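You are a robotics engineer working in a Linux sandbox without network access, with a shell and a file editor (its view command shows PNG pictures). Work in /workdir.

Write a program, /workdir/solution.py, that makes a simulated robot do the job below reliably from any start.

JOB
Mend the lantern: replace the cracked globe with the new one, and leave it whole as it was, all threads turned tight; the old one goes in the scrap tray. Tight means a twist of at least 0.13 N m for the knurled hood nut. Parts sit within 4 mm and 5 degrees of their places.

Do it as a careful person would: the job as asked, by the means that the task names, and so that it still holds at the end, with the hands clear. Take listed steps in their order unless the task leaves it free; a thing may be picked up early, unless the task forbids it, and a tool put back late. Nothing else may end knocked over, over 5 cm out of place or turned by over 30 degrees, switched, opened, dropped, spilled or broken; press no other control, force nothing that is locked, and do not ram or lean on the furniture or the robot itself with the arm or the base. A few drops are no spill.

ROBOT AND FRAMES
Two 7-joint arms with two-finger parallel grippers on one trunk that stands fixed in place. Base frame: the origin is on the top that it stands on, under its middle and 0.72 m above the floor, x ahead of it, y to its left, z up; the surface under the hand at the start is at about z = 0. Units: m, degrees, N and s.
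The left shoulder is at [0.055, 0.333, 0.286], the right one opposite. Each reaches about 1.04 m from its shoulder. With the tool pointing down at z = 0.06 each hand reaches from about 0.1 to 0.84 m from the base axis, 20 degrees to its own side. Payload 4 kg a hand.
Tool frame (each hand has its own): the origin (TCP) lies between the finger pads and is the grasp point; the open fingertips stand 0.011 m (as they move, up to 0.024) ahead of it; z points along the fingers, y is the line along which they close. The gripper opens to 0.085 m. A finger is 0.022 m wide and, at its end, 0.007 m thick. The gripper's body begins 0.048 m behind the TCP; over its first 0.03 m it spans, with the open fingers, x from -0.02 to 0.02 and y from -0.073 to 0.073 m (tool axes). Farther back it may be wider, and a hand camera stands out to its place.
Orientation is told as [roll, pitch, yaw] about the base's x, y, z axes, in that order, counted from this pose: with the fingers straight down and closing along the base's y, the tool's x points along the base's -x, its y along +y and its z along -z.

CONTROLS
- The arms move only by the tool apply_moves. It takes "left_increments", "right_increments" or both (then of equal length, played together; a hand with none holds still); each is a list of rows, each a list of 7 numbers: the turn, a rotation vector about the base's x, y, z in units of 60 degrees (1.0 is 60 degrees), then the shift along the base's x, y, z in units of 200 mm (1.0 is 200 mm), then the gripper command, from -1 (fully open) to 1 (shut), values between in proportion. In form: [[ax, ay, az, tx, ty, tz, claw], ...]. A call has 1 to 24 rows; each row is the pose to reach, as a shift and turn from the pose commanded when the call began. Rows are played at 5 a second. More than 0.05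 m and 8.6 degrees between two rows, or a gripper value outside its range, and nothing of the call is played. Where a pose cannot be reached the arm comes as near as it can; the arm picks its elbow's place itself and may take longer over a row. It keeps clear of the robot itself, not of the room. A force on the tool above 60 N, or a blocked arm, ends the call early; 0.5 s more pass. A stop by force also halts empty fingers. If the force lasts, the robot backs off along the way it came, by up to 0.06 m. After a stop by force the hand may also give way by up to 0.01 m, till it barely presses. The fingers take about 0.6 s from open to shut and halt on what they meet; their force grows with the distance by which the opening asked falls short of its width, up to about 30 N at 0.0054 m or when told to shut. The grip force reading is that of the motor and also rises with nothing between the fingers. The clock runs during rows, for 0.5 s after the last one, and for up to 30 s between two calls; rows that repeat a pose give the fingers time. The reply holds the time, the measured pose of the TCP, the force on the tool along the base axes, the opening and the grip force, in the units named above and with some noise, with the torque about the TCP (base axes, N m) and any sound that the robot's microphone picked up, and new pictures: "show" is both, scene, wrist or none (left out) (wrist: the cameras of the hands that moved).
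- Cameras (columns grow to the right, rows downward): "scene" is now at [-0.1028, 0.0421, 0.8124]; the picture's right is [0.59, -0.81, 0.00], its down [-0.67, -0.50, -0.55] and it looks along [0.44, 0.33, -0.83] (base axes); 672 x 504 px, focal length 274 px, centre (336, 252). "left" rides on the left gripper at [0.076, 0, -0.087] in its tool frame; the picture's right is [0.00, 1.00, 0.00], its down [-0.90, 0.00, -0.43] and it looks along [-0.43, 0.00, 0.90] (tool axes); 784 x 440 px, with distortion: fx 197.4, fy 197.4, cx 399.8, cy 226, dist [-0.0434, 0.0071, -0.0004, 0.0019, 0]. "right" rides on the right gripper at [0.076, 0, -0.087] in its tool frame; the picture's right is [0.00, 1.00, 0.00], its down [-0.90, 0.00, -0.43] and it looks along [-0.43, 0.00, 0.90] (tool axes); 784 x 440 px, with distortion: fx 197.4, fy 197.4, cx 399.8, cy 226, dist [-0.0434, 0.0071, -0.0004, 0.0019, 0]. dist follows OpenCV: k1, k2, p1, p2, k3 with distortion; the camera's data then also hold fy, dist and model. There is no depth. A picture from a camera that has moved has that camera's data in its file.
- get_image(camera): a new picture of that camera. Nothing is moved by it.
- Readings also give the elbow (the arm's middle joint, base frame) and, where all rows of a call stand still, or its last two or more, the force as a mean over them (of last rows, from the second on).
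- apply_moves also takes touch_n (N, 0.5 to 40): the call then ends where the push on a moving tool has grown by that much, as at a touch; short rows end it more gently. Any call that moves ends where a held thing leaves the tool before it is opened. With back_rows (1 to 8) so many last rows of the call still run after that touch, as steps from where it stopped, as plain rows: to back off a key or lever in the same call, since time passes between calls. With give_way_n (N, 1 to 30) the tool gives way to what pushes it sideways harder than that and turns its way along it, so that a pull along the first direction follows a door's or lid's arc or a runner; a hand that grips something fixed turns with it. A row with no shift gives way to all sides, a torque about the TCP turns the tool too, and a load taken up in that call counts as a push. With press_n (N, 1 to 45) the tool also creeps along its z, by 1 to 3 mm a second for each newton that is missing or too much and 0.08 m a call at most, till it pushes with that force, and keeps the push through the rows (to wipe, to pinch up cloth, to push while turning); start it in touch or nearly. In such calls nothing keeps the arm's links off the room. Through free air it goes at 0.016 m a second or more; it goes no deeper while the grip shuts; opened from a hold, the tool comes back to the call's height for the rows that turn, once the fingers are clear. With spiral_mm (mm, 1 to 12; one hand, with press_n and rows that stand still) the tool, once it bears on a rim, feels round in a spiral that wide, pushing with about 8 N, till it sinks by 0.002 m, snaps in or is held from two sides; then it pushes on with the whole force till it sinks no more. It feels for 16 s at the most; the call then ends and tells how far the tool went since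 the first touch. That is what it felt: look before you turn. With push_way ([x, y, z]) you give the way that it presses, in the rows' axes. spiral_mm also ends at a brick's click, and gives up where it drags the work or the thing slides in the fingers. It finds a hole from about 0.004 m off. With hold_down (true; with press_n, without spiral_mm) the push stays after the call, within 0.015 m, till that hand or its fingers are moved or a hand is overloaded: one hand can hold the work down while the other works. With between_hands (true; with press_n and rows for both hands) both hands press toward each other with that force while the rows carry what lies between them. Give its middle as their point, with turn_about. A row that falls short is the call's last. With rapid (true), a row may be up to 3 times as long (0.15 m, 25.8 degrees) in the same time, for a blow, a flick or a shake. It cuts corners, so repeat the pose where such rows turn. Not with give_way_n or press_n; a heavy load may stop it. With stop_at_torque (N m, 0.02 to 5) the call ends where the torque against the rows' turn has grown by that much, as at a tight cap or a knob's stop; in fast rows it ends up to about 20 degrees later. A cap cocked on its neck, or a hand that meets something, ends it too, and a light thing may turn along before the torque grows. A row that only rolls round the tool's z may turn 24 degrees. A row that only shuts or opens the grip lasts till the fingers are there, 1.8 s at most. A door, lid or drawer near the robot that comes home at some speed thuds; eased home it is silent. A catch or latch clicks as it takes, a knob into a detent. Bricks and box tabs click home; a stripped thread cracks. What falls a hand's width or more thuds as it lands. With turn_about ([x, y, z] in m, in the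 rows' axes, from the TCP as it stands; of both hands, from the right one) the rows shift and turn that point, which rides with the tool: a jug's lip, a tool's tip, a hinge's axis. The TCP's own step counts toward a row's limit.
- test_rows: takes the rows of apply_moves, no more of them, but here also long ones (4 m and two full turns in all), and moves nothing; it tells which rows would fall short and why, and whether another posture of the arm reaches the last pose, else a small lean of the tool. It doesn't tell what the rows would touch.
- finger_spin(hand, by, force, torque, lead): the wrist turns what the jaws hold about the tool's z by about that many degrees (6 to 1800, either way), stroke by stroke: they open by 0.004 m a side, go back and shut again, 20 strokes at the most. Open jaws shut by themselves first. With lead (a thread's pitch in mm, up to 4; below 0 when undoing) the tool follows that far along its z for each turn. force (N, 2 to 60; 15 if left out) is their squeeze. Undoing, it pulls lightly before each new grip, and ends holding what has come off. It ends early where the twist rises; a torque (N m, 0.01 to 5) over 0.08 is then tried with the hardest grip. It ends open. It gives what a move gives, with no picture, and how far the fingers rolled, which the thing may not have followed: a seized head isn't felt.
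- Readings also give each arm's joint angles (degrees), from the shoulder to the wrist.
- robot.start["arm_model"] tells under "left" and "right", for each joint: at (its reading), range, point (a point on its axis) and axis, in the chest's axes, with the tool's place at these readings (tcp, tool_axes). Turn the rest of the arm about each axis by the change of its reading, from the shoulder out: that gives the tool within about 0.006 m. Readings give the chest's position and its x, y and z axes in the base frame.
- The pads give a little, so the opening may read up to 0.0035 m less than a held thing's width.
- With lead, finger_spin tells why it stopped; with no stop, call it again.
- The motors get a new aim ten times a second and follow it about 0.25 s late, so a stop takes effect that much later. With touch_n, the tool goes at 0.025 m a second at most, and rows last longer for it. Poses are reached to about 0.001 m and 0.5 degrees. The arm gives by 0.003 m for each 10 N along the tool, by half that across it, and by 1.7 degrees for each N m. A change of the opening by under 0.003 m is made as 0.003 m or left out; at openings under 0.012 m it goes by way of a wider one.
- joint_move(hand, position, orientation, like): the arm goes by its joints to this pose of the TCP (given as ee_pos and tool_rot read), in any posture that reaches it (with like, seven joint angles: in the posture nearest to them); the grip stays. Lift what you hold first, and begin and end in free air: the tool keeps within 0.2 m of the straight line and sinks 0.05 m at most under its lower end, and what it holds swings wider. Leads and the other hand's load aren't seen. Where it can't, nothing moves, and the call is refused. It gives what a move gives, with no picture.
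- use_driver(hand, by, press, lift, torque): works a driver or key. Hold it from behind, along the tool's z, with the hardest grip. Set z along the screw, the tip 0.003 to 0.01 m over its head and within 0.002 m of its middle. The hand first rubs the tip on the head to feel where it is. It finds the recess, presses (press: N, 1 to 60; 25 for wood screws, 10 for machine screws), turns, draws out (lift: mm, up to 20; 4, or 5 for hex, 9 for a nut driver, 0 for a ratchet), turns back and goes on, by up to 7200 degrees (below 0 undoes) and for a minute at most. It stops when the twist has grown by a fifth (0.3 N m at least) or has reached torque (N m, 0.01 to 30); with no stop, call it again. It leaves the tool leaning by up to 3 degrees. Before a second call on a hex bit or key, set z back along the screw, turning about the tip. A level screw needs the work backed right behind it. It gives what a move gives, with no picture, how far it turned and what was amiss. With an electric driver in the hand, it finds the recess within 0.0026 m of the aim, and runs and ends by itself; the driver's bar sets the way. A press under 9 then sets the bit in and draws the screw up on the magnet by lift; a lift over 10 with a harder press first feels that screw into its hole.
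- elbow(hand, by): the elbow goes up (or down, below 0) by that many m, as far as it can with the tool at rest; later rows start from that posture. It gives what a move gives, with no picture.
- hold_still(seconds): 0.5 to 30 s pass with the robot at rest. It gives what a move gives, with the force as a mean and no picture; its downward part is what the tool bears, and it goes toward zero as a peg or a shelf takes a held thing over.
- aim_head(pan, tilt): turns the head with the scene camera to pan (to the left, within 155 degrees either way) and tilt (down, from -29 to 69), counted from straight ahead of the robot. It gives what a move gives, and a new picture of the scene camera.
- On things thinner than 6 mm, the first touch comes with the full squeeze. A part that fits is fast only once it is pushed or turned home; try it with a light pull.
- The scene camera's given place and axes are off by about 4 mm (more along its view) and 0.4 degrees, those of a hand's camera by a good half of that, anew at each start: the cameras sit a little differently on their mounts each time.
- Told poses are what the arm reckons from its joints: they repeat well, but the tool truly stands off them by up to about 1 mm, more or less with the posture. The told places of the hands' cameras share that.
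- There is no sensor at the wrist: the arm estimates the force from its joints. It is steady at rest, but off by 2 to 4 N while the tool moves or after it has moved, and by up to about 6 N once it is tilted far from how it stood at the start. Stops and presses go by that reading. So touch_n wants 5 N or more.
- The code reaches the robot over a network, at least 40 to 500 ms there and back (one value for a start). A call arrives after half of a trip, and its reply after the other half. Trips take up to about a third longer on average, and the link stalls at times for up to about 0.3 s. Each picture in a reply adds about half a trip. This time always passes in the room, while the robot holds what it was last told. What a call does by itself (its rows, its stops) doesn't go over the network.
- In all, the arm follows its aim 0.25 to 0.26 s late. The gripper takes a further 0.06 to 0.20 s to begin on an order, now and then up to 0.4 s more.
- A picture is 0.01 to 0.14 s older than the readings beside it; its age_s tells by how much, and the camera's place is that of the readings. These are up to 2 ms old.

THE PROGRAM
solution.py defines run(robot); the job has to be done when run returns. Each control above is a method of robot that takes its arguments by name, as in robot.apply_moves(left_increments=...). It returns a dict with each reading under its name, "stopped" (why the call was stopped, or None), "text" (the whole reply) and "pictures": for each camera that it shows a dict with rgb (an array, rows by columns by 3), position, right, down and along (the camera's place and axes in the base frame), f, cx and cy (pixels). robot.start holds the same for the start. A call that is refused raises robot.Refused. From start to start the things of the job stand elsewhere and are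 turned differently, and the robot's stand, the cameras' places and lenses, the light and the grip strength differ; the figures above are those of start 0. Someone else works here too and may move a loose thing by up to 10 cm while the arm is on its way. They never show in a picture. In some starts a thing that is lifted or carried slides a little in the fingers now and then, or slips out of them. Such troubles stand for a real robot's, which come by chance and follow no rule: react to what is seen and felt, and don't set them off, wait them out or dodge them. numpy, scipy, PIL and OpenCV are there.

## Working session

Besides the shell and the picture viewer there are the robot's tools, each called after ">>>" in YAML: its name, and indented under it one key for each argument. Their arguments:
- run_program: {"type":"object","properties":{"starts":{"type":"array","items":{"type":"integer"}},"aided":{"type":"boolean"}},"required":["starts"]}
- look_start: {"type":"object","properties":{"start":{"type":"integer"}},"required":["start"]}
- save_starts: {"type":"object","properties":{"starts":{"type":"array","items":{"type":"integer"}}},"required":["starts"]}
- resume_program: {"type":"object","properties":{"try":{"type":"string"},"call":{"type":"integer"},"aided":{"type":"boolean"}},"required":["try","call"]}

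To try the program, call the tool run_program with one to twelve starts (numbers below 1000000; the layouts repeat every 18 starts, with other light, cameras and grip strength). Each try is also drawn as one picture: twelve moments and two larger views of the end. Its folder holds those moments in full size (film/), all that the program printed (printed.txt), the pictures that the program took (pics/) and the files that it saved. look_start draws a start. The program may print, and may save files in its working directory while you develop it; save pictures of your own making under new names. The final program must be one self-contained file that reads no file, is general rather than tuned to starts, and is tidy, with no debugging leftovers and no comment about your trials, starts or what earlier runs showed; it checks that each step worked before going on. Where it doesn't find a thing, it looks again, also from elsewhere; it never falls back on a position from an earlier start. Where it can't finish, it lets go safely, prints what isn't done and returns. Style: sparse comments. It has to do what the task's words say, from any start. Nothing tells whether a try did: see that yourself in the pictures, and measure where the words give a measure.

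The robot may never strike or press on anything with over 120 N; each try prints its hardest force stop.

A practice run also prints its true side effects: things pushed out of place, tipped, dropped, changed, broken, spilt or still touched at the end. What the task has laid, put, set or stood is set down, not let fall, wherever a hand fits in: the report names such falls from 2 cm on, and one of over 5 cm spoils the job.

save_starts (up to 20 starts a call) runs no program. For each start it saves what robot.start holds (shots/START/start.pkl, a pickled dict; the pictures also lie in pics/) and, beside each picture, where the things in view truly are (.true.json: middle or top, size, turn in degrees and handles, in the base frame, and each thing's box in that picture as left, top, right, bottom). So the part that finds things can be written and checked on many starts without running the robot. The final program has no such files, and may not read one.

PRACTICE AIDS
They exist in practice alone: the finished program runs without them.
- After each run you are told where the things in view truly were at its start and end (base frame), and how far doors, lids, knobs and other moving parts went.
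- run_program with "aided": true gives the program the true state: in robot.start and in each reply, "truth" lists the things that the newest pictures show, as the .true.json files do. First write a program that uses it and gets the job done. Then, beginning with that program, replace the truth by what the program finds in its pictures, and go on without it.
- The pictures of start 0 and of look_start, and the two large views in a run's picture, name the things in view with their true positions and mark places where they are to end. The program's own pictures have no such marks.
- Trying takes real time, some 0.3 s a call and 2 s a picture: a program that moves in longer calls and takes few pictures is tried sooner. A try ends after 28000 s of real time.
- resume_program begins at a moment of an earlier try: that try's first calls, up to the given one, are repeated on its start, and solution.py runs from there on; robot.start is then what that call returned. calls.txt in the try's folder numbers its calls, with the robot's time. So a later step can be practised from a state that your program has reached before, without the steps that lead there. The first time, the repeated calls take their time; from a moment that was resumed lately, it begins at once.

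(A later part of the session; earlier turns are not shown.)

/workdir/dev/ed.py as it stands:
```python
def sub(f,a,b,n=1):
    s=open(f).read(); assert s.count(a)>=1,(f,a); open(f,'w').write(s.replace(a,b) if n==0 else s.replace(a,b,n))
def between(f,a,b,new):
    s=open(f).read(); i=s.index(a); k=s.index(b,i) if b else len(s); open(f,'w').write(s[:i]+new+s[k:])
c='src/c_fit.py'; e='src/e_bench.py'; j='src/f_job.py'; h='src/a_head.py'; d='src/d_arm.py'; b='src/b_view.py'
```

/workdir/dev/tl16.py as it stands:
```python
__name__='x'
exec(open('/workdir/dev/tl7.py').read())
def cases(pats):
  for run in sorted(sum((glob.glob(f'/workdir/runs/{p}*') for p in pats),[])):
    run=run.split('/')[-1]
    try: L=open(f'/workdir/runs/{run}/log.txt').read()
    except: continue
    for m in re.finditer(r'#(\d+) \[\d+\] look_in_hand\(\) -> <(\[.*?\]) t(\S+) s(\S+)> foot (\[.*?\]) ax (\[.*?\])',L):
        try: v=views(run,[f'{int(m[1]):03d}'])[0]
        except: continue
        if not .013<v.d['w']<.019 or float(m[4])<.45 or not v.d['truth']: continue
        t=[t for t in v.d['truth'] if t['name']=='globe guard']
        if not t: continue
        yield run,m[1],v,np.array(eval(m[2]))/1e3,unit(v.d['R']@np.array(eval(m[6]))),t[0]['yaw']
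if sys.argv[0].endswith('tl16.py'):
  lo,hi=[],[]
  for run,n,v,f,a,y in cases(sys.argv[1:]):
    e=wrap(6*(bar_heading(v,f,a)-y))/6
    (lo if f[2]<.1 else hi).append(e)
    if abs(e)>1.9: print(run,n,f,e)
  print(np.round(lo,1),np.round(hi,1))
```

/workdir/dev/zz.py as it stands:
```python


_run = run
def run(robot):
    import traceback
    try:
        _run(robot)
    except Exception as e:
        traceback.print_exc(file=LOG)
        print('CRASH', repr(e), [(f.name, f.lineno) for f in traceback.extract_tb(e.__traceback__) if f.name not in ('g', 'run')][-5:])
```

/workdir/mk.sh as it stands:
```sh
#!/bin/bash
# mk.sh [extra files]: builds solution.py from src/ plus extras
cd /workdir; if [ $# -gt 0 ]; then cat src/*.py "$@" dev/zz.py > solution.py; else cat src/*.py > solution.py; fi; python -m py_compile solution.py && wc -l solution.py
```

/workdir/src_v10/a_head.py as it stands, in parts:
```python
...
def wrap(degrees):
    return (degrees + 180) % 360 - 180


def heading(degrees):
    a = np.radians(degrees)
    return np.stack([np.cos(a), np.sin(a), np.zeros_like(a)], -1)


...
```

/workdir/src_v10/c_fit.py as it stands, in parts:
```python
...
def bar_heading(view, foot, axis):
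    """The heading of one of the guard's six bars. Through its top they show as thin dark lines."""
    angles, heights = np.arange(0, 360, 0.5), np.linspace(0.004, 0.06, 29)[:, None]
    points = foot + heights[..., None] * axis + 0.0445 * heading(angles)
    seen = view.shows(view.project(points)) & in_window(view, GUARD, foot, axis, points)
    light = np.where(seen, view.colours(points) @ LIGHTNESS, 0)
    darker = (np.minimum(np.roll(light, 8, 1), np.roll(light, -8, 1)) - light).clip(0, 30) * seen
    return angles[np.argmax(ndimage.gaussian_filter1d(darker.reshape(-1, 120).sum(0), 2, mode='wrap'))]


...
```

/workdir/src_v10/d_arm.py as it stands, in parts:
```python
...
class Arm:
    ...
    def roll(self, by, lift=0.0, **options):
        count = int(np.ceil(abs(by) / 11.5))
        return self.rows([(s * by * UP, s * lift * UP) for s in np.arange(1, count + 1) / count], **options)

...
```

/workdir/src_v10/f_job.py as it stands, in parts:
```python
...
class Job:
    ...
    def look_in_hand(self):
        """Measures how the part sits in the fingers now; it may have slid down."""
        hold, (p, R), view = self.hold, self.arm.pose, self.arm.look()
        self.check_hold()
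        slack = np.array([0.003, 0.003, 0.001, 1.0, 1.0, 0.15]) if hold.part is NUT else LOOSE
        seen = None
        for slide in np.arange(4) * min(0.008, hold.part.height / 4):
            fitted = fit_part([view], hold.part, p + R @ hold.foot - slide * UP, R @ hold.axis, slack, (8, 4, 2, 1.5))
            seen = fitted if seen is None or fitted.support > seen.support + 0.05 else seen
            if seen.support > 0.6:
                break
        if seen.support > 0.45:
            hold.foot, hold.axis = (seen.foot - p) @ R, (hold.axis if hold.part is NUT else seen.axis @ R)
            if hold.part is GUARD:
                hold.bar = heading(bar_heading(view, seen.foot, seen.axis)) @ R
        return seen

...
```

View /tmp/a.png

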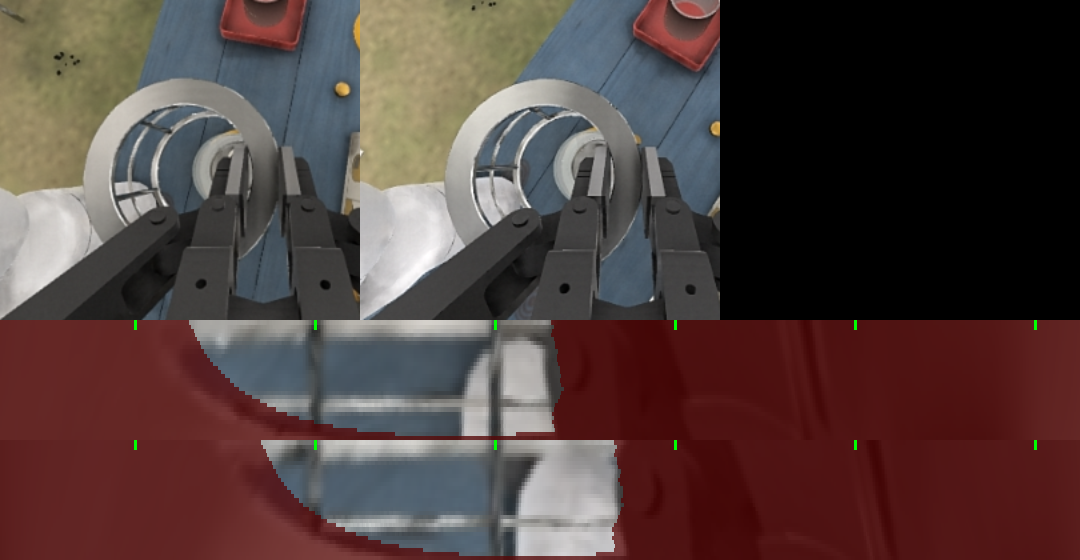

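```bash
cd /workdir && python - <<'EOF'
exec(open('/workdir/dev/ed.py').read())
sub(c,'''"""The heading of one of the guard's six bars. Through its top they show as thin dark lines."""''','''"""The heading of one of the guard's six bars, or None. Through its top they show as thin dark lines."""''')
sub(c,'''    return angles[np.argmax(ndimage.gaussian_filter1d(darker.reshape(-1, 120).sum(0), 2, mode='wrap'))]
''','''    score = ndimage.gaussian_filter1d(darker.reshape(-1, 120).sum(0), 2, mode='wrap')
    best = np.argmax(score)
    return angles[best] if score[best] > 1.5 * np.roll(score, -best)[8:-7].max() else None
''')
sub(j,'''                hold.bar = heading(bar_heading(view, seen.foot, seen.axis)) @ R
''','''                bar = bar_heading(view, seen.foot, seen.axis)
                hold.bar = None if bar is None else heading(bar) @ R
''')
sub('dev/tl16.py',"    e=wrap(6*(bar_heading(v,f,a)-y))/6\n","    e=bar_heading(v,f,a); e=np.nan if e is None else wrap(6*(e-y))/6\n")
EOF
python dev/tl16.py 031 032 040 041 048 | tr -s ' ' | cut -c1-400; ./mk.sh dev/dbg.py; awk 'length>120' src/*.py; python dev/health.py 048 | cut -c1-220
```

```text
040_start348 236 [0.38 0.21 0.24] -2.0
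041_start355 161 [ 0.36 -0.03 0.03] -2.0
[ 0.5 -1. -1. -0.5 0. -1. -0.5 0. -1. 0. 0. 0. 0. -0.5 0. 0.5 -1.5 -0.5 0. -0.5 -1. 0. 0. -1. 0.5 -0.5 -0.5 -0.5 1. 0. -0.5 -0.5 0.
 -1. -0.5 -1. -0.5 -0.5 -1. 0. -1. -2. -0.5 -0.5 -0.5 -1. -0.5 -1. 0. 1. 0. 0.5 0. -0.5 -0.5 nan -0.5] [-1. -0.5 -0.5 -1. 0.5 0. nan 0. -1. -1. -0.5 -1. -1. 0.5 0.5 -1.5 -1. -0.5 -1. -0.5 -0.5 -1. 0.5 -1. -0.5 -0.5 0. -1. -0.5 0.5 -1. 0. -2.
 0. nan 0.5 0. -0.5 -0.5 -0.5 0. 0. -0.5 -0.5 -1. -1. 0.5 0. -0.5 -0.5 -0.5 -0.5 -0.5 -1. -0.5 nan -1. 0. ]
1921 solution.py
353 n1.8 g1.4 g0.8 g0.4 | spins [150, 150, 139, 2] | 212:lih new glo t3.8 s0.45, 213:nudge new glo(1,0), 311:nudge hood(1,0)
359 n1.6 g0.9 g0.8 | spins [150, 150, 92, 2] | 312:F13
360 n0.1 g0.9 g1.2 | spins [150, 150, 22, 1] | 
361 n0.3 n0.8 g1.7 g1.2 g0.4 g0.3 | spins [150, 150, 106, 12] | 48:F12, 84:F11
362 n1.0 n0.7 g0.4 g0.2 | spins [150, 150, 2, 17] | 
363 n0.4 g2.2 g0.4 g0.3 | spins [150, 150, 11, 2] | 90:F11, 203:lih new glo t0.5 s0.37, 294:none hood,[
364 n0.4 n0.3 g1.8 g0.4 g0.2 | spins [150, 150, 106, 2] | 250:nudge globe g(1,0)
365 n1.0 g1.7 g1.1 g0.9 g1.2 | spins [150, 150, 106, 11] | 54:F11, 72:F12, 90:F11
366 n0.2 n0.4 g1.4 g1.2 g0.8 g1.2 | spins [150, 150, 92, 1] | 
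367 n0.4 g2.4 g0.3 g0.4 | spins [150, 150, 2, 2] | 45:F11, 69:F12, 93:F12
368 n0.9 n0.6 g2.1 g0.1 g0.4 | spins [150, 150, 11, 13] | 44:F11, 86:F12, 179:lih cracked t3.5 s0.93
369 n0.8 n0.7 g1.0 g0.4 | spins [150, 150, 21, 12] | 
```

>>> run_program:
  starts: [370,371,372,373,374,375,376,377,378,379,380,381]
  aided: true

```text
start 370: the program ran to its end; ended at 1047 s after 434 calls; force stops 0; side effects: none; picture: runs/049_start370/film.png
truly, at the start (base frame, m): globe middle [0.463, 0.301, 0.039], turned 56.0 degrees; globe guard middle [0.311, 0.141, 0.132], turned 45.0 degrees; lantern hood middle [0.311, 0.141, 0.195], turned 45.0 degrees; knurled hood nut middle [0.311, 0.141, 0.221], turned 45.0 degrees; cracked globe middle [0.311, 0.141, 0.129], turned 45.0 degrees; scrap top [0.113, -0.085, 0.004], turned 45.0 degrees; lantern leaflet middle [0.353, 0.543, 0.133], turned 54.0 degrees; storm lantern middle [0.309, 0.14, 0.11], turned 45.0 degrees
truly, at the end (base frame, m): globe middle [0.31, 0.141, 0.129], turned 8.0 degrees; globe guard middle [0.309, 0.142, 0.132], turned 43.0 degrees; lantern hood middle [0.309, 0.141, 0.195], turned 37.0 degrees; knurled hood nut middle [0.31, 0.141, 0.221], turned -131.0 degrees; cracked globe middle [0.114, -0.084, 0.043], turned -21.0 degrees; scrap top [0.113, -0.085, 0.004], turned 45.0 degrees; storm lantern middle [0.308, 0.139, 0.11], turned 44.0 degrees
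#321 [714] stopped in row 4 (left hand): the held thing left the tool
TROUBLE the hood nut slipped out of the hand
#355 [801] hunt(hood nut,[531.1,441.4,20.7]) -> None at [531.8,440.5,0.0]
#433 [1045] tighten() -> True
The lantern is mended.

start 371: the program ran to its end; ended at 754 s after 375 calls; force stops 0; side effects: none; picture: runs/049_start371/film.png
truly, at the start (base frame, m): globe middle [0.125, 0.147, 0.039], turned 74.0 degrees; globe guard middle [0.255, 0.283, 0.132], turned -135.0 degrees; lantern hood middle [0.255, 0.283, 0.195], turned -135.0 degrees; knurled hood nut middle [0.255, 0.283, 0.221], turned -135.0 degrees; cracked globe middle [0.255, 0.283, 0.129], turned -135.0 degrees; scrap top [0.453, 0.509, 0.004], turned -135.0 degrees; lantern leaflet middle [0.341, -0.003, 0.133], turned -120.0 degrees; storm lantern middle [0.256, 0.285, 0.11], turned -135.0 degrees
truly, at the end (base frame, m): globe middle [0.256, 0.282, 0.129], turned 131.0 degrees; globe guard middle [0.255, 0.283, 0.132], turned -136.0 degrees; lantern hood middle [0.255, 0.282, 0.195], turned -135.0 degrees; knurled hood nut middle [0.255, 0.282, 0.221], turned -145.0 degrees; cracked globe middle [0.452, 0.507, 0.043], turned -107.0 degrees; scrap top [0.453, 0.509, 0.004], turned -135.0 degrees; storm lantern middle [0.257, 0.284, 0.11], turned -135.0 degrees; lantern leaflet middle [0.341, -0.003, 0.133], turned -120.0 degrees
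#374 [752] tighten() -> True
The lantern is mended.

start 372: the program ran to its end; ended at 785 s after 368 calls; force stops 0; side effects: none; picture: runs/049_start372/film.png
truly, at the start (base frame, m): globe middle [0.514, 0.321, 0.039], turned -109.0 degrees; globe guard middle [0.311, 0.142, 0.132], turned 45.0 degrees; lantern hood middle [0.311, 0.142, 0.195], turned 45.0 degrees; knurled hood nut middle [0.311, 0.142, 0.221], turned 45.0 degrees; cracked globe middle [0.311, 0.142, 0.129], turned 45.0 degrees; scrap top [0.113, -0.085, 0.004], turned 45.0 degrees; lantern leaflet middle [0.284, 0.541, 0.133], turned 36.0 degrees; storm lantern middle [0.309, 0.14, 0.11], turned 45.0 degrees
truly, at the end (base frame, m): globe middle [0.31, 0.14, 0.129], turned -165.0 degrees; globe guard middle [0.311, 0.14, 0.132], turned 44.0 degrees; lantern hood middle [0.31, 0.141, 0.195], turned 44.0 degrees; knurled hood nut middle [0.311, 0.141, 0.221], turned 34.0 degrees; cracked globe middle [0.113, -0.084, 0.043], turned -21.0 degrees; scrap top [0.113, -0.085, 0.004], turned 45.0 degrees; storm lantern middle [0.309, 0.139, 0.11], turned 45.0 degrees
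#367 [783] tighten() -> True
The lantern is mended.

start 373: the program ran to its end; ended at 794 s after 384 calls; force stops 0; side effects: none; picture: runs/049_start373/film.png
truly, at the start (base frame, m): globe middle [0.478, 0.337, 0.039], turned 114.0 degrees; globe guard middle [0.382, 0.212, 0.132], turned 45.0 degrees; lantern hood middle [0.382, 0.212, 0.195], turned 45.0 degrees; knurled hood nut middle [0.382, 0.212, 0.221], turned 45.0 degrees; cracked globe middle [0.382, 0.212, 0.129], turned 45.0 degrees; scrap top [0.184, -0.014, 0.004], turned 45.0 degrees; lantern leaflet middle [0.28, 0.576, 0.133], turned 46.0 degrees; storm lantern middle [0.38, 0.21, 0.11], turned 45.0 degrees; scrap tray middle [0.184, -0.014, 0.015], turned 45.0 degrees
truly, at the end (base frame, m): globe middle [0.381, 0.213, 0.129], turned 112.0 degrees; globe guard middle [0.381, 0.213, 0.132], turned 45.0 degrees; lantern hood middle [0.381, 0.213, 0.195], turned 45.0 degrees; knurled hood nut middle [0.381, 0.213, 0.221], turned -128.0 degrees; cracked globe middle [0.184, -0.013, 0.043], turned -35.0 degrees; scrap top [0.184, -0.014, 0.004], turned 45.0 degrees; storm lantern middle [0.38, 0.211, 0.11], turned 45.0 degrees
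#383 [792] tighten() -> True
The lantern is mended.

start 374: the program ran to its end; ended at 896 s after 374 calls; force stops 0; side effects: none; picture: runs/049_start374/film.png
truly, at the start (base frame, m): globe middle [0.123, 0.169, 0.039], turned -58.0 degrees; globe guard middle [0.255, 0.283, 0.132], turned -135.0 degrees; lantern hood middle [0.255, 0.283, 0.195], turned -135.0 degrees; knurled hood nut middle [0.255, 0.283, 0.221], turned -135.0 degrees; cracked globe middle [0.255, 0.283, 0.129], turned -135.0 degrees; scrap top [0.453, 0.509, 0.004], turned -135.0 degrees; lantern leaflet middle [0.364, -0.035, 0.133], turned -126.0 degrees; scrap tray middle [0.453, 0.509, 0.015], turned -135.0 degrees; storm lantern middle [0.256, 0.285, 0.11], turned -135.0 degrees
truly, at the end (base frame, m): globe middle [0.255, 0.282, 0.129], turned -2.0 degrees; globe guard middle [0.254, 0.282, 0.132], turned -136.0 degrees; lantern hood middle [0.255, 0.282, 0.195], turned -135.0 degrees; knurled hood nut middle [0.255, 0.283, 0.221], turned 74.0 degrees; cracked globe middle [0.452, 0.509, 0.043], turned -107.0 degrees; scrap top [0.453, 0.509, 0.004], turned -135.0 degrees; storm lantern middle [0.256, 0.285, 0.11], turned -135.0 degrees; lantern leaflet middle [0.364, -0.035, 0.133], turned -126.0 degrees
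#373 [893] tighten() -> True
The lantern is mended.

start 375: the program ran to its end; ended at 771 s after 389 calls; force stops 0; side effects: none; picture: runs/049_start375/film.png
truly, at the start (base frame, m): globe middle [0.506, 0.205, 0.039], turned -22.0 degrees; globe guard middle [0.311, 0.142, 0.132], turned 45.0 degrees; lantern hood middle [0.311, 0.142, 0.195], turned 45.0 degrees; knurled hood nut middle [0.311, 0.142, 0.221], turned 45.0 degrees; cracked globe middle [0.311, 0.142, 0.129], turned 45.0 degrees; scrap top [0.113, -0.085, 0.004], turned 45.0 degrees; storm lantern middle [0.309, 0.14, 0.11], turned 45.0 degrees; lantern leaflet middle [0.356, 0.571, 0.133], turned 51.0 degrees
truly, at the end (base frame, m): globe middle [0.312, 0.14, 0.129], turned -56.0 degrees; globe guard middle [0.311, 0.14, 0.132], turned 42.0 degrees; lantern hood middle [0.312, 0.14, 0.195], turned 39.0 degrees; knurled hood nut middle [0.311, 0.14, 0.221], turned -89.0 degrees; cracked globe middle [0.113, -0.085, 0.043], turned -22.0 degrees; scrap top [0.113, -0.085, 0.004], turned 45.0 degrees; storm lantern middle [0.309, 0.138, 0.11], turned 44.0 degrees
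#388 [769] tighten() -> True
The lantern is mended.

start 376: the program ran to its end; ended at 781 s after 378 calls; force stops 0; side effects: none; picture: runs/049_start376/film.png
truly, at the start (base frame, m): globe middle [0.463, 0.192, 0.039], turned -117.0 degrees; globe guard middle [0.311, 0.142, 0.132], turned 45.0 degrees; lantern hood middle [0.311, 0.142, 0.195], turned 45.0 degrees; knurled hood nut middle [0.311, 0.142, 0.221], turned 45.0 degrees; cracked globe middle [0.311, 0.142, 0.129], turned 45.0 degrees; scrap top [0.113, -0.085, 0.004], turned 45.0 degrees; storm lantern middle [0.309, 0.14, 0.11], turned 45.0 degrees
truly, at the end (base frame, m): globe middle [0.311, 0.143, 0.129], turned -105.0 degrees; globe guard middle [0.31, 0.142, 0.132], turned 43.0 degrees; lantern hood middle [0.311, 0.142, 0.195], turned 44.0 degrees; knurled hood nut middle [0.311, 0.142, 0.221], turned -88.0 degrees; cracked globe middle [0.112, -0.084, 0.043], turned -21.0 degrees; scrap top [0.113, -0.085, 0.004], turned 45.0 degrees; storm lantern middle [0.309, 0.14, 0.11], turned 45.0 degrees
#377 [779] tighten() -> True
The lantern is mended.

start 377: the program ran to its end; ended at 856 s after 375 calls; force stops 0; side effects: none; picture: runs/049_start377/film.png
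truly, at the start (base frame, m): globe middle [0.028, 0.15, 0.039], turned -144.0 degrees; globe guard middle [0.255, 0.283, 0.132], turned -135.0 degrees; lantern hood middle [0.255, 0.283, 0.195], turned -135.0 degrees; knurled hood nut middle [0.255, 0.283, 0.221], turned -135.0 degrees; cracked globe middle [0.255, 0.283, 0.129], turned -135.0 degrees; scrap top [0.453, 0.509, 0.004], turned -135.0 degrees; lantern leaflet middle [0.3, 0.005, 0.133], turned -122.0 degrees; scrap tray middle [0.453, 0.509, 0.015], turned -135.0 degrees; storm lantern middle [0.256, 0.285, 0.11], turned -135.0 degrees
truly, at the end (base frame, m): globe middle [0.255, 0.284, 0.129], turned -118.0 degrees; globe guard middle [0.255, 0.284, 0.132], turned -138.0 degrees; lantern hood middle [0.254, 0.284, 0.195], turned -135.0 degrees; knurled hood nut middle [0.255, 0.283, 0.221], turned 76.0 degrees; cracked globe middle [0.453, 0.508, 0.043], turned -107.0 degrees; scrap top [0.453, 0.509, 0.004], turned -135.0 degrees; storm lantern middle [0.256, 0.285, 0.11], turned -135.0 degrees; lantern leaflet middle [0.3, 0.005, 0.133], turned -122.0 degrees
#374 [854] tighten() -> True
The lantern is mended.

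start 378: the program ran to its end; ended at 835 s after 378 calls; force stops 0; side effects: none; picture: runs/049_start378/film.png
truly, at the start (base frame, m): globe middle [0.153, 0.187, 0.039], turned 76.0 degrees; globe guard middle [0.255, 0.283, 0.132], turned -135.0 degrees; lantern hood middle [0.255, 0.283, 0.195], turned -135.0 degrees; knurled hood nut middle [0.255, 0.283, 0.221], turned -135.0 degrees; cracked globe middle [0.255, 0.283, 0.129], turned -135.0 degrees; scrap top [0.453, 0.509, 0.004], turned -135.0 degrees; lantern leaflet middle [0.37, 0.014, 0.133], turned -133.0 degrees; scrap tray middle [0.453, 0.509, 0.015], turned -135.0 degrees; storm lantern middle [0.256, 0.285, 0.11], turned -135.0 degrees
truly, at the end (base frame, m): globe middle [0.255, 0.282, 0.129], turned 139.0 degrees; globe guard middle [0.254, 0.282, 0.132], turned -139.0 degrees; lantern hood middle [0.254, 0.282, 0.195], turned -134.0 degrees; knurled hood nut middle [0.254, 0.282, 0.221], turned 81.0 degrees; cracked globe middle [0.452, 0.509, 0.043], turned -108.0 degrees; scrap top [0.453, 0.509, 0.004], turned -135.0 degrees; storm lantern middle [0.256, 0.284, 0.11], turned -136.0 degrees; lantern leaflet middle [0.37, 0.014, 0.133], turned -133.0 degrees
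#377 [832] tighten() -> True
The lantern is mended.

start 379: the program ran to its end; ended at 823 s after 397 calls; force stops 0; side effects: none; picture: runs/049_start379/film.png
truly, at the start (base frame, m): globe middle [0.493, 0.244, 0.039], turned 142.0 degrees; globe guard middle [0.311, 0.142, 0.132], turned 45.0 degrees; lantern hood middle [0.311, 0.142, 0.195], turned 45.0 degrees; knurled hood nut middle [0.311, 0.142, 0.221], turned 45.0 degrees; cracked globe middle [0.311, 0.142, 0.129], turned 45.0 degrees; scrap top [0.113, -0.085, 0.004], turned 45.0 degrees; lantern leaflet middle [0.355, 0.539, 0.133], turned 58.0 degrees; storm lantern middle [0.309, 0.14, 0.11], turned 45.0 degrees
truly, at the end (base frame, m): globe middle [0.31, 0.14, 0.129], turned 96.0 degrees; globe guard middle [0.309, 0.14, 0.132], turned 43.0 degrees; lantern hood middle [0.31, 0.14, 0.195], turned 40.0 degrees; knurled hood nut middle [0.31, 0.141, 0.221], turned -82.0 degrees; cracked globe middle [0.114, -0.083, 0.043], turned -20.0 degrees; scrap top [0.113, -0.085, 0.004], turned 45.0 degrees; storm lantern middle [0.309, 0.139, 0.11], turned 45.0 degrees
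#396 [821] tighten() -> True
The lantern is mended.

start 380: the program ran to its end; ended at 875 s after 420 calls; force stops 0; side effects: none; picture: runs/049_start380/film.png
truly, at the start (base frame, m): globe middle [0.431, 0.263, 0.039], turned -17.0 degrees; globe guard middle [0.311, 0.141, 0.132], turned 45.0 degrees; lantern hood middle [0.311, 0.141, 0.195], turned 45.0 degrees; knurled hood nut middle [0.311, 0.141, 0.221], turned 45.0 degrees; cracked globe middle [0.311, 0.141, 0.129], turned 45.0 degrees; scrap top [0.113, -0.085, 0.004], turned 45.0 degrees; storm lantern middle [0.309, 0.14, 0.11], turned 45.0 degrees
truly, at the end (base frame, m): globe middle [0.312, 0.141, 0.129], turned -18.0 degrees; globe guard middle [0.311, 0.141, 0.132], turned 41.0 degrees; lantern hood middle [0.312, 0.141, 0.195], turned 44.0 degrees; knurled hood nut middle [0.311, 0.141, 0.221], turned -84.0 degrees; cracked globe middle [0.113, -0.082, 0.043], turned -17.0 degrees; scrap top [0.113, -0.085, 0.004], turned 45.0 degrees; storm lantern middle [0.31, 0.139, 0.11], turned 45.0 degrees
#168 [363] stopped in row 10 (left hand): the held thing left the tool
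TROUBLE the cracked globe slipped out of the hand
#187 [395] hunt(cracked globe,[310.3,141.1,209.2]) -> None at [310.4,140.5,90.0]
#419 [873] tighten() -> True
The lantern is mended.

start 381: the program ran to its end; ended at 838 s after 392 calls; force stops 0; side effects: none; picture: runs/049_start381/film.png
truly, at the start (base frame, m): globe middle [0.153, 0.168, 0.039], turned 96.0 degrees; globe guard middle [0.255, 0.283, 0.132], turned -135.0 degrees; lantern hood middle [0.255, 0.283, 0.195], turned -135.0 degrees; knurled hood nut middle [0.255, 0.283, 0.221], turned -135.0 degrees; cracked globe middle [0.255, 0.283, 0.129], turned -135.0 degrees; scrap top [0.453, 0.509, 0.004], turned -135.0 degrees; lantern leaflet middle [0.396, -0.018, 0.133], turned -126.0 degrees; storm lantern middle [0.256, 0.285, 0.11], turned -135.0 degrees
truly, at the end (base frame, m): globe middle [0.256, 0.284, 0.129], turned 162.0 degrees; globe guard middle [0.254, 0.284, 0.132], turned -136.0 degrees; lantern hood middle [0.255, 0.283, 0.195], turned -136.0 degrees; knurled hood nut middle [0.254, 0.283, 0.221], turned 81.0 degrees; cracked globe middle [0.451, 0.51, 0.043], turned -108.0 degrees; scrap top [0.453, 0.509, 0.004], turned -135.0 degrees; storm lantern middle [0.256, 0.285, 0.11], turned -136.0 degrees; lantern leaflet middle [0.396, -0.018, 0.133], turned -126.0 degrees
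#391 [836] tighten() -> True
The lantern is mended.
```

```bash
cd /workdir && rm -rf src_v11 && cp -r src src_v11 && ./mk.sh && cp solution.py solution_v11.py && awk 'length>120' solution.py; python - <<'EOF'
import ast,re,collections
s=open('/workdir/solution.py').read(); t=ast.parse(s)
names=set()
for n in ast.walk(t):
    if isinstance(n,(ast.FunctionDef,ast.ClassDef)): names.add(n.name)
    if isinstance(n,ast.Name) and isinstance(n.ctx,ast.Store): names.add(n.id)
    if isinstance(n,ast.Attribute) and isinstance(n.ctx,ast.Store): names.add(n.attr)
    if isinstance(n,ast.alias): names.add(n.asname or n.name)
print('used once:',[n for n in names if len(re.findall(r'\b'+n+r'\b',s))<2])
print(re.findall(r'.*(?:open\(|pickle|truth|print\().*',s))
print(len([l for l in s.split('\n') if '#' in l]),'comment lines')
EOF
diff -r src_v9 src | grep '^>' | cut -c3- | head -110
```

```text
1838 solution.py
used once: []
["        print('The lantern is mended.')", '        print(f\'Stopped, because {trouble}. Not done: {", ".join(words for _, _, words in steps)}.\')']
24 comment lines
def in_window(view, part, foot, axis, points):
    """Which of the points are seen through the opening on top of the part."""
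    top, rays = foot + part.height * axis, view.eye - points
    crossings = points + rays * ((top - points) @ axis / (rays @ axis))[..., None]
    return np.linalg.norm(crossings - top, axis=-1) < part.window


        return in_window(view, part, *pose(x), outline(x, ring)) | (ring[1] > 0)


def bar_heading(view, foot, axis):
    """The heading of one of the guard's six bars, or None. Through its top they show as thin dark lines."""
    angles, heights = np.arange(0, 360, 0.5), np.linspace(0.004, 0.06, 29)[:, None]
    points = foot + heights[..., None] * axis + 0.0445 * heading(angles)
    seen = view.shows(view.project(points)) & in_window(view, GUARD, foot, axis, points)
    light = np.where(seen, view.colours(points) @ LIGHTNESS, 0)
    darker = (np.minimum(np.roll(light, 8, 1), np.roll(light, -8, 1)) - light).clip(0, 30) * seen
    score = ndimage.gaussian_filter1d(darker.reshape(-1, 120).sum(0), 2, mode='wrap')
    best = np.argmax(score)
    return angles[best] if score[best] > 1.5 * np.roll(score, -best)[8:-7].max() else None
    def at_stop(self, joints):
        """Whether a joint other than the wrist's roll is at the end of its range."""
        return bool(np.any(np.abs(joints[:6]) > self.limits[:6, 1] - 1.5))

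    def lift_needed(self, spheres, margin):
        blocked = (self.gaps(raised).min(1) < margin) | ((raised[..., 2] - raised[..., 3]).min(1) < 0.015)
    bar: np.ndarray = None   # the guard's: where one of its bars stands
        self.arm = self.tray = self.hold = self.bars = None
            if way is None or any(p[2] < floor and self.arm.at_stop(way[k]) for k, (p, _) in ((0, begin), (-1, end))):
                continue
            if self.is_clear(way, opening, margin):
            if self.hold and not self.is_clear(way[[0, -1]], margin=0):
        direct = arm.joint_way(begin, end)
        if direct is None:
        least_gap = np.clip(self.bench.arm_gap(arm, direct[0], solids) - 0.002, 0, 0.008)
            margins = np.minimum(NARROW + 0.3 * dists(feet, feet[0]), 0.015)
            lifts = np.array([self.bench.lift_needed(np.c_[p + solids[:, :3] @ R.T, solids[:, 3]], margin)
                              for (p, R), margin in zip(level, margins)])
                if is_sound(way) and self.is_clear(way[1:-1], margin=least_gap):
    def get_unstuck(self):
        """Takes an arm that has wound itself up to a joint's end to above the lantern, by its joints."""
        arm, p = self.arm, self.centre + 0.4 * UP
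        with suppress(Trouble):
            arm.rise(max(0.02, 0.32 - arm.p[2]))
        for R in turned(np.arange(0, 360, 30)[:, None] * UP) @ arm.R:
            with suppress(Trouble):
                if arm.p[2] > 0.28 and strain(arm.solve(p, R)) < np.inf:
                    return arm.jump(p, R)

            if hold.part is GUARD:
                bar = bar_heading(view, seen.foot, seen.axis)
                hold.bar = None if bar is None else heading(bar) @ R
    def bars_as_before(self, stance):
        """The stance, turned if need be so that the held guard's bars come to stand where they stood."""
        if self.hold.bar is None or self.bars is None:
            return stance
        off = wrap(6 * (self.bars - bearing(stance.R @ self.hold.bar))) / 6
        for turn in (off, off - 60 * np.sign(off)) if abs(off) > 1.5 else ():
            other = replace(stance, yaw=stance.yaw + turn)
            p = other.grip_point(at_height(self.centre, GUARD.seat))
            if work_cost(self.arm, self.bench, p, other.R, GUARD.opening, self.lantern_names())[0] < stance.cost + 2:
                return other
        return stance

        """Takes the held part over the rod and down to where it enters its place. Gives the stance it ends in."""
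        stance = self.bars_as_before(stance)
        return stance
        stance = self.bring_over(stance)
        """Undoes the nut stroke by stroke. One that lies loose on the rod is not turned, as it could jam."""
        self.pinch_nut()
        while not self.nut_comes_away():
            if turns > 12:
                raise Trouble('the hood nut did not come off')
            if turns:
                arm.grip(0.035)
                self.check_hold(arm.roll(-STROKE))
                self.pinch_nut()
        self.turns = max(self.turns, turns)
        self.take_hold(NUT, NUT_GRIP, arm.p - NUT_GRIP.height * UP)
        arm, stance = self.arm, self.bring_over(self.nut_stance())
        seated = self.on_lantern(part)
        hold, R = self.hold, self.arm.R
        if seated and hold.bar is not None:
            self.bars = bearing(R @ hold.bar)
        if self.arm.at_stop(self.arm.joints) and self.arm.joints[1] < -30:
            self.get_unstuck()
        if self.hold:
```

>>> run_program:
  starts: [424,425,426,427,428,429,430,431,432,433,434,435]

```text
start 424: the program ran to its end; ended at 813 s after 390 calls; force stops 0; side effects: none; picture: runs/050_start424/film.png
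truly, at the start (base frame, m): globe middle [0.463, 0.301, 0.039], turned 56.0 degrees; globe guard middle [0.311, 0.141, 0.132], turned 45.0 degrees; lantern hood middle [0.311, 0.141, 0.195], turned 45.0 degrees; knurled hood nut middle [0.311, 0.141, 0.221], turned 45.0 degrees; cracked globe middle [0.311, 0.141, 0.129], turned 45.0 degrees; scrap top [0.113, -0.085, 0.004], turned 45.0 degrees; storm lantern middle [0.309, 0.14, 0.11], turned 45.0 degrees
truly, at the end (base frame, m): globe middle [0.311, 0.142, 0.129], turned 3.0 degrees; globe guard middle [0.312, 0.142, 0.132], turned 44.0 degrees; lantern hood middle [0.311, 0.142, 0.195], turned 44.0 degrees; knurled hood nut middle [0.311, 0.142, 0.221], turned -145.0 degrees; cracked globe middle [0.113, -0.084, 0.043], turned -21.0 degrees; scrap top [0.113, -0.085, 0.004], turned 45.0 degrees; storm lantern middle [0.309, 0.14, 0.11], turned 45.0 degrees
The lantern is mended.

start 425: the program ran to its end; ended at 1053 s after 482 calls; force stops 0; side effects: none; picture: runs/050_start425/film.png
truly, at the start (base frame, m): globe middle [0.125, 0.147, 0.039], turned 74.0 degrees; globe guard middle [0.255, 0.283, 0.132], turned -135.0 degrees; lantern hood middle [0.255, 0.283, 0.195], turned -135.0 degrees; knurled hood nut middle [0.255, 0.283, 0.221], turned -135.0 degrees; cracked globe middle [0.255, 0.283, 0.129], turned -135.0 degrees; scrap top [0.453, 0.509, 0.004], turned -135.0 degrees; lantern leaflet middle [0.341, -0.003, 0.133], turned -120.0 degrees; storm lantern middle [0.256, 0.285, 0.11], turned -135.0 degrees; scrap tray middle [0.453, 0.509, 0.015], turned -135.0 degrees
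truly, at the end (base frame, m): globe middle [0.255, 0.283, 0.129], turned 131.0 degrees; globe guard middle [0.255, 0.283, 0.132], turned -139.0 degrees; lantern hood middle [0.255, 0.282, 0.195], turned -131.0 degrees; knurled hood nut middle [0.254, 0.283, 0.221], turned 164.0 degrees; cracked globe middle [0.45, 0.51, 0.043], turned -107.0 degrees; scrap top [0.453, 0.509, 0.004], turned -135.0 degrees; storm lantern middle [0.256, 0.285, 0.11], turned -135.0 degrees; lantern leaflet middle [0.341, -0.003, 0.133], turned -120.0 degrees
The lantern is mended.

start 426: the program ran to its end; ended at 874 s after 390 calls; force stops 0; side effects: none; picture: runs/050_start426/film.png
truly, at the start (base frame, m): globe middle [0.514, 0.321, 0.039], turned -109.0 degrees; globe guard middle [0.311, 0.142, 0.132], turned 45.0 degrees; lantern hood middle [0.311, 0.142, 0.195], turned 45.0 degrees; knurled hood nut middle [0.311, 0.142, 0.221], turned 45.0 degrees; cracked globe middle [0.311, 0.142, 0.129], turned 45.0 degrees; scrap top [0.113, -0.085, 0.004], turned 45.0 degrees; storm lantern middle [0.309, 0.14, 0.11], turned 45.0 degrees; lantern leaflet middle [0.284, 0.541, 0.133], turned 36.0 degrees
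truly, at the end (base frame, m): globe middle [0.311, 0.141, 0.129], turned -158.0 degrees; globe guard middle [0.311, 0.141, 0.132], turned 42.0 degrees; lantern hood middle [0.311, 0.142, 0.195], turned 44.0 degrees; knurled hood nut middle [0.311, 0.142, 0.221], turned -87.0 degrees; cracked globe middle [0.113, -0.084, 0.043], turned -21.0 degrees; scrap top [0.113, -0.085, 0.004], turned 45.0 degrees; storm lantern middle [0.309, 0.14, 0.11], turned 45.0 degrees
The lantern is mended.

start 427: the program ran to its end; ended at 800 s after 372 calls; force stops 0; side effects: none; picture: runs/050_start427/film.png
truly, at the start (base frame, m): globe middle [0.478, 0.337, 0.039], turned 114.0 degrees; globe guard middle [0.382, 0.212, 0.132], turned 45.0 degrees; lantern hood middle [0.382, 0.212, 0.195], turned 45.0 degrees; knurled hood nut middle [0.382, 0.212, 0.221], turned 45.0 degrees; cracked globe middle [0.382, 0.212, 0.129], turned 45.0 degrees; scrap top [0.184, -0.014, 0.004], turned 45.0 degrees; lantern leaflet middle [0.28, 0.576, 0.133], turned 46.0 degrees; storm lantern middle [0.38, 0.21, 0.11], turned 45.0 degrees; scrap tray middle [0.184, -0.014, 0.015], turned 45.0 degrees
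truly, at the end (base frame, m): globe middle [0.382, 0.214, 0.129], turned 114.0 degrees; globe guard middle [0.381, 0.213, 0.132], turned 46.0 degrees; lantern hood middle [0.381, 0.214, 0.195], turned 44.0 degrees; knurled hood nut middle [0.381, 0.213, 0.221], turned -150.0 degrees; cracked globe middle [0.183, -0.013, 0.043], turned -36.0 degrees; scrap top [0.184, -0.014, 0.004], turned 45.0 degrees; storm lantern middle [0.379, 0.211, 0.11], turned 44.0 degrees
The lantern is mended.

start 428: the program ran to its end; ended at 807 s after 380 calls; force stops 0; side effects: none; picture: runs/050_start428/film.png
truly, at the start (base frame, m): globe middle [0.123, 0.169, 0.039], turned -58.0 degrees; globe guard middle [0.255, 0.283, 0.132], turned -135.0 degrees; lantern hood middle [0.255, 0.283, 0.195], turned -135.0 degrees; knurled hood nut middle [0.255, 0.283, 0.221], turned -135.0 degrees; cracked globe middle [0.255, 0.283, 0.129], turned -135.0 degrees; scrap top [0.453, 0.509, 0.004], turned -135.0 degrees; lantern leaflet middle [0.364, -0.035, 0.133], turned -126.0 degrees; storm lantern middle [0.256, 0.285, 0.11], turned -135.0 degrees
truly, at the end (base frame, m): globe middle [0.255, 0.282, 0.129], turned -4.0 degrees; globe guard middle [0.253, 0.282, 0.132], turned -137.0 degrees; lantern hood middle [0.254, 0.282, 0.195], turned -135.0 degrees; knurled hood nut middle [0.255, 0.282, 0.221], turned 81.0 degrees; cracked globe middle [0.452, 0.51, 0.043], turned -108.0 degrees; scrap top [0.453, 0.509, 0.004], turned -135.0 degrees; storm lantern middle [0.256, 0.284, 0.11], turned -136.0 degrees; lantern leaflet middle [0.364, -0.035, 0.133], turned -126.0 degrees
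The lantern is mended.

start 429: the program ran to its end; ended at 954 s after 391 calls; force stops 0; side effects: none; picture: runs/050_start429/film.png
truly, at the start (base frame, m): globe middle [0.506, 0.205, 0.039], turned -22.0 degrees; globe guard middle [0.311, 0.142, 0.132], turned 45.0 degrees; lantern hood middle [0.311, 0.142, 0.195], turned 45.0 degrees; knurled hood nut middle [0.311, 0.142, 0.221], turned 45.0 degrees; cracked globe middle [0.311, 0.142, 0.129], turned 45.0 degrees; scrap top [0.113, -0.085, 0.004], turned 45.0 degrees; storm lantern middle [0.309, 0.14, 0.11], turned 45.0 degrees
truly, at the end (base frame, m): globe middle [0.309, 0.142, 0.129], turned -55.0 degrees; globe guard middle [0.31, 0.142, 0.132], turned 43.0 degrees; lantern hood middle [0.31, 0.142, 0.195], turned 38.0 degrees; knurled hood nut middle [0.31, 0.142, 0.221], turned -88.0 degrees; cracked globe middle [0.114, -0.085, 0.043], turned -20.0 degrees; scrap top [0.113, -0.085, 0.004], turned 45.0 degrees; storm lantern middle [0.309, 0.14, 0.11], turned 45.0 degrees
The lantern is mended.

start 430: the program ran to its end; ended at 917 s after 394 calls; force stops 0; side effects: none; picture: runs/050_start430/film.png
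truly, at the start (base frame, m): globe middle [0.463, 0.192, 0.039], turned -117.0 degrees; globe guard middle [0.311, 0.142, 0.132], turned 45.0 degrees; lantern hood middle [0.311, 0.142, 0.195], turned 45.0 degrees; knurled hood nut middle [0.311, 0.142, 0.221], turned 45.0 degrees; cracked globe middle [0.311, 0.142, 0.129], turned 45.0 degrees; scrap top [0.113, -0.085, 0.004], turned 45.0 degrees; lantern leaflet middle [0.313, 0.582, 0.133], turned 51.0 degrees; storm lantern middle [0.309, 0.14, 0.11], turned 45.0 degrees
truly, at the end (base frame, m): globe middle [0.311, 0.142, 0.129], turned -105.0 degrees; globe guard middle [0.311, 0.142, 0.132], turned 45.0 degrees; lantern hood middle [0.312, 0.14, 0.195], turned 45.0 degrees; knurled hood nut middle [0.311, 0.141, 0.221], turned -88.0 degrees; cracked globe middle [0.114, -0.085, 0.043], turned -21.0 degrees; scrap top [0.113, -0.085, 0.004], turned 45.0 degrees; storm lantern middle [0.309, 0.139, 0.11], turned 45.0 degrees
The lantern is mended.

start 431: the program ran to its end; ended at 827 s after 375 calls; force stops 0; side effects: none; picture: runs/050_start431/film.png
truly, at the start (base frame, m): globe middle [0.028, 0.15, 0.039], turned -144.0 degrees; globe guard middle [0.255, 0.283, 0.132], turned -135.0 degrees; lantern hood middle [0.255, 0.283, 0.195], turned -135.0 degrees; knurled hood nut middle [0.255, 0.283, 0.221], turned -135.0 degrees; cracked globe middle [0.255, 0.283, 0.129], turned -135.0 degrees; scrap top [0.453, 0.509, 0.004], turned -135.0 degrees; lantern leaflet middle [0.3, 0.005, 0.133], turned -122.0 degrees; storm lantern middle [0.256, 0.285, 0.11], turned -135.0 degrees
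truly, at the end (base frame, m): globe middle [0.256, 0.281, 0.129], turned -118.0 degrees; globe guard middle [0.254, 0.282, 0.132], turned -136.0 degrees; lantern hood middle [0.255, 0.282, 0.195], turned -136.0 degrees; knurled hood nut middle [0.255, 0.282, 0.221], turned 83.0 degrees; cracked globe middle [0.452, 0.508, 0.043], turned -108.0 degrees; scrap top [0.453, 0.509, 0.004], turned -135.0 degrees; storm lantern middle [0.257, 0.284, 0.11], turned -136.0 degrees; lantern leaflet middle [0.3, 0.005, 0.133], turned -122.0 degrees
The lantern is mended.

start 432: the program ran to its end; ended at 791 s after 388 calls; force stops 0; side effects: none; picture: runs/050_start432/film.png
truly, at the start (base frame, m): globe middle [0.153, 0.187, 0.039], turned 76.0 degrees; globe guard middle [0.255, 0.283, 0.132], turned -135.0 degrees; lantern hood middle [0.255, 0.283, 0.195], turned -135.0 degrees; knurled hood nut middle [0.255, 0.283, 0.221], turned -135.0 degrees; cracked globe middle [0.255, 0.283, 0.129], turned -135.0 degrees; scrap top [0.453, 0.509, 0.004], turned -135.0 degrees; lantern leaflet middle [0.37, 0.014, 0.133], turned -133.0 degrees; storm lantern middle [0.256, 0.285, 0.11], turned -135.0 degrees
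truly, at the end (base frame, m): globe middle [0.256, 0.281, 0.129], turned 149.0 degrees; globe guard middle [0.254, 0.281, 0.132], turned -136.0 degrees; lantern hood middle [0.256, 0.282, 0.195], turned -136.0 degrees; knurled hood nut middle [0.255, 0.282, 0.221], turned 70.0 degrees; cracked globe middle [0.454, 0.509, 0.043], turned -107.0 degrees; scrap top [0.453, 0.509, 0.004], turned -135.0 degrees; storm lantern middle [0.257, 0.283, 0.11], turned -136.0 degrees; lantern leaflet middle [0.37, 0.014, 0.133], turned -133.0 degrees
The lantern is mended.

start 433: the program ran to its end; ended at 839 s after 419 calls; force stops 0; side effects: none; picture: runs/050_start433/film.png
truly, at the start (base frame, m): globe middle [0.493, 0.244, 0.039], turned 142.0 degrees; globe guard middle [0.311, 0.141, 0.132], turned 45.0 degrees; lantern hood middle [0.311, 0.141, 0.195], turned 45.0 degrees; knurled hood nut middle [0.311, 0.141, 0.221], turned 45.0 degrees; cracked globe middle [0.311, 0.141, 0.129], turned 45.0 degrees; scrap top [0.113, -0.085, 0.004], turned 45.0 degrees; lantern leaflet middle [0.356, 0.539, 0.133], turned 58.0 degrees; storm lantern middle [0.309, 0.14, 0.11], turned 45.0 degrees
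truly, at the end (base frame, m): globe middle [0.31, 0.141, 0.129], turned 96.0 degrees; globe guard middle [0.31, 0.141, 0.132], turned 45.0 degrees; lantern hood middle [0.311, 0.141, 0.195], turned 44.0 degrees; knurled hood nut middle [0.31, 0.141, 0.221], turned -75.0 degrees; cracked globe middle [0.114, -0.083, 0.043], turned -21.0 degrees; scrap top [0.113, -0.085, 0.004], turned 45.0 degrees; storm lantern middle [0.309, 0.14, 0.11], turned 45.0 degrees
The lantern is mended.

start 434: the program ran to its end; ended at 790 s after 387 calls; force stops 0; side effects: none; picture: runs/050_start434/film.png
truly, at the start (base frame, m): globe middle [0.431, 0.263, 0.039], turned -17.0 degrees; globe guard middle [0.311, 0.141, 0.132], turned 45.0 degrees; lantern hood middle [0.311, 0.141, 0.195], turned 45.0 degrees; knurled hood nut middle [0.311, 0.141, 0.221], turned 45.0 degrees; cracked globe middle [0.311, 0.141, 0.129], turned 45.0 degrees; scrap top [0.113, -0.085, 0.004], turned 45.0 degrees; lantern leaflet middle [0.363, 0.551, 0.133], turned 39.0 degrees; storm lantern middle [0.309, 0.14, 0.11], turned 45.0 degrees
truly, at the end (base frame, m): globe middle [0.311, 0.142, 0.129], turned -14.0 degrees; globe guard middle [0.309, 0.143, 0.132], turned 44.0 degrees; lantern hood middle [0.31, 0.143, 0.195], turned 44.0 degrees; knurled hood nut middle [0.311, 0.142, 0.221], turned -124.0 degrees; cracked globe middle [0.115, -0.083, 0.043], turned -21.0 degrees; scrap top [0.113, -0.085, 0.004], turned 45.0 degrees; storm lantern middle [0.309, 0.14, 0.11], turned 45.0 degrees
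The lantern is mended.

start 435: the program ran to its end; ended at 1011 s after 497 calls; force stops 0; side effects: none; picture: runs/050_start435/film.png
truly, at the start (base frame, m): globe middle [0.153, 0.168, 0.039], turned 96.0 degrees; globe guard middle [0.255, 0.283, 0.132], turned -135.0 degrees; lantern hood middle [0.255, 0.283, 0.195], turned -135.0 degrees; knurled hood nut middle [0.255, 0.283, 0.221], turned -135.0 degrees; cracked globe middle [0.255, 0.283, 0.129], turned -135.0 degrees; scrap top [0.453, 0.509, 0.004], turned -135.0 degrees; lantern leaflet middle [0.396, -0.018, 0.133], turned -126.0 degrees; storm lantern middle [0.256, 0.285, 0.11], turned -135.0 degrees
truly, at the end (base frame, m): globe middle [0.255, 0.278, 0.129], turned 69.0 degrees; globe guard middle [0.254, 0.277, 0.132], turned 115.0 degrees; lantern hood middle [0.255, 0.278, 0.195], turned 130.0 degrees; knurled hood nut middle [0.255, 0.277, 0.221], turned 74.0 degrees; cracked globe middle [0.451, 0.508, 0.043], turned -107.0 degrees; scrap top [0.453, 0.509, 0.004], turned -135.0 degrees; storm lantern middle [0.256, 0.275, 0.11], turned 132.0 degrees; lantern leaflet middle [0.396, -0.018, 0.133], turned -126.0 degrees
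The lantern is mended.
```

```bash
cd /workdir; ls runs/050_start435 runs/050_start435/film; ls runs/050_start435/pics | grep -c png; awk '{printf "%s:%d%s ", $1, $2, substr($4,1,1)}' runs/050_start435/calls.txt | tr ' ' '\n' | grep -E "[gfj]$" | tr '\n' ' '
```

```text
runs/050_start435:
calls.txt
film
film.png
pics
printed.txt
solution.py

runs/050_start435/film:
00_0s.png
01_32s.png
02_70s.png
03_110s.png
04_157s.png
05_230s.png
06_326s.png
07_471s.png
08_654s.png
09_769s.png
10_901s.png
11_1011s.png
93
2:9j 3:17j 5:18g 7:22g 9:24g 11:27g 13:30g 18:40g 20:43g 22:46g 24:48g 26:51g 30:60g 35:78g 102:232g 111:247g 113:249g 119:262g 126:272g 129:276g 136:293g 146:311g 148:313g 159:343g 161:345g 164:350g 168:358g 171:379g 173:381g 175:383g 177:386g 179:388g 181:391g 187:403g 193:412g 197:419g 199:421g 205:434g 212:446g 213:446g 217:451g 220:455g 225:464g 228:467g 229:467g 235:477g 243:492g 248:499g 250:503g 256:513g 258:515g 259:515g 267:529g 272:540g 275:544g 278:546g 284:553g 287:558g 293:566g 295:568g 299:574g 306:586g 313:597g 316:601g 318:605g 321:610g 323:612g 326:616g 332:627g 340:639g 343:641g 347:648g 349:649g 351:651g 357:660g 368:683g 377:705g 386:726g 396:742g 398:745g 400:748g 402:750g 404:754g 408:763g 412:773g 415:778g 437:823g 453:855g 485:943g 488:955f 490:967f 492:979f 494:997f 496:1009f 
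```

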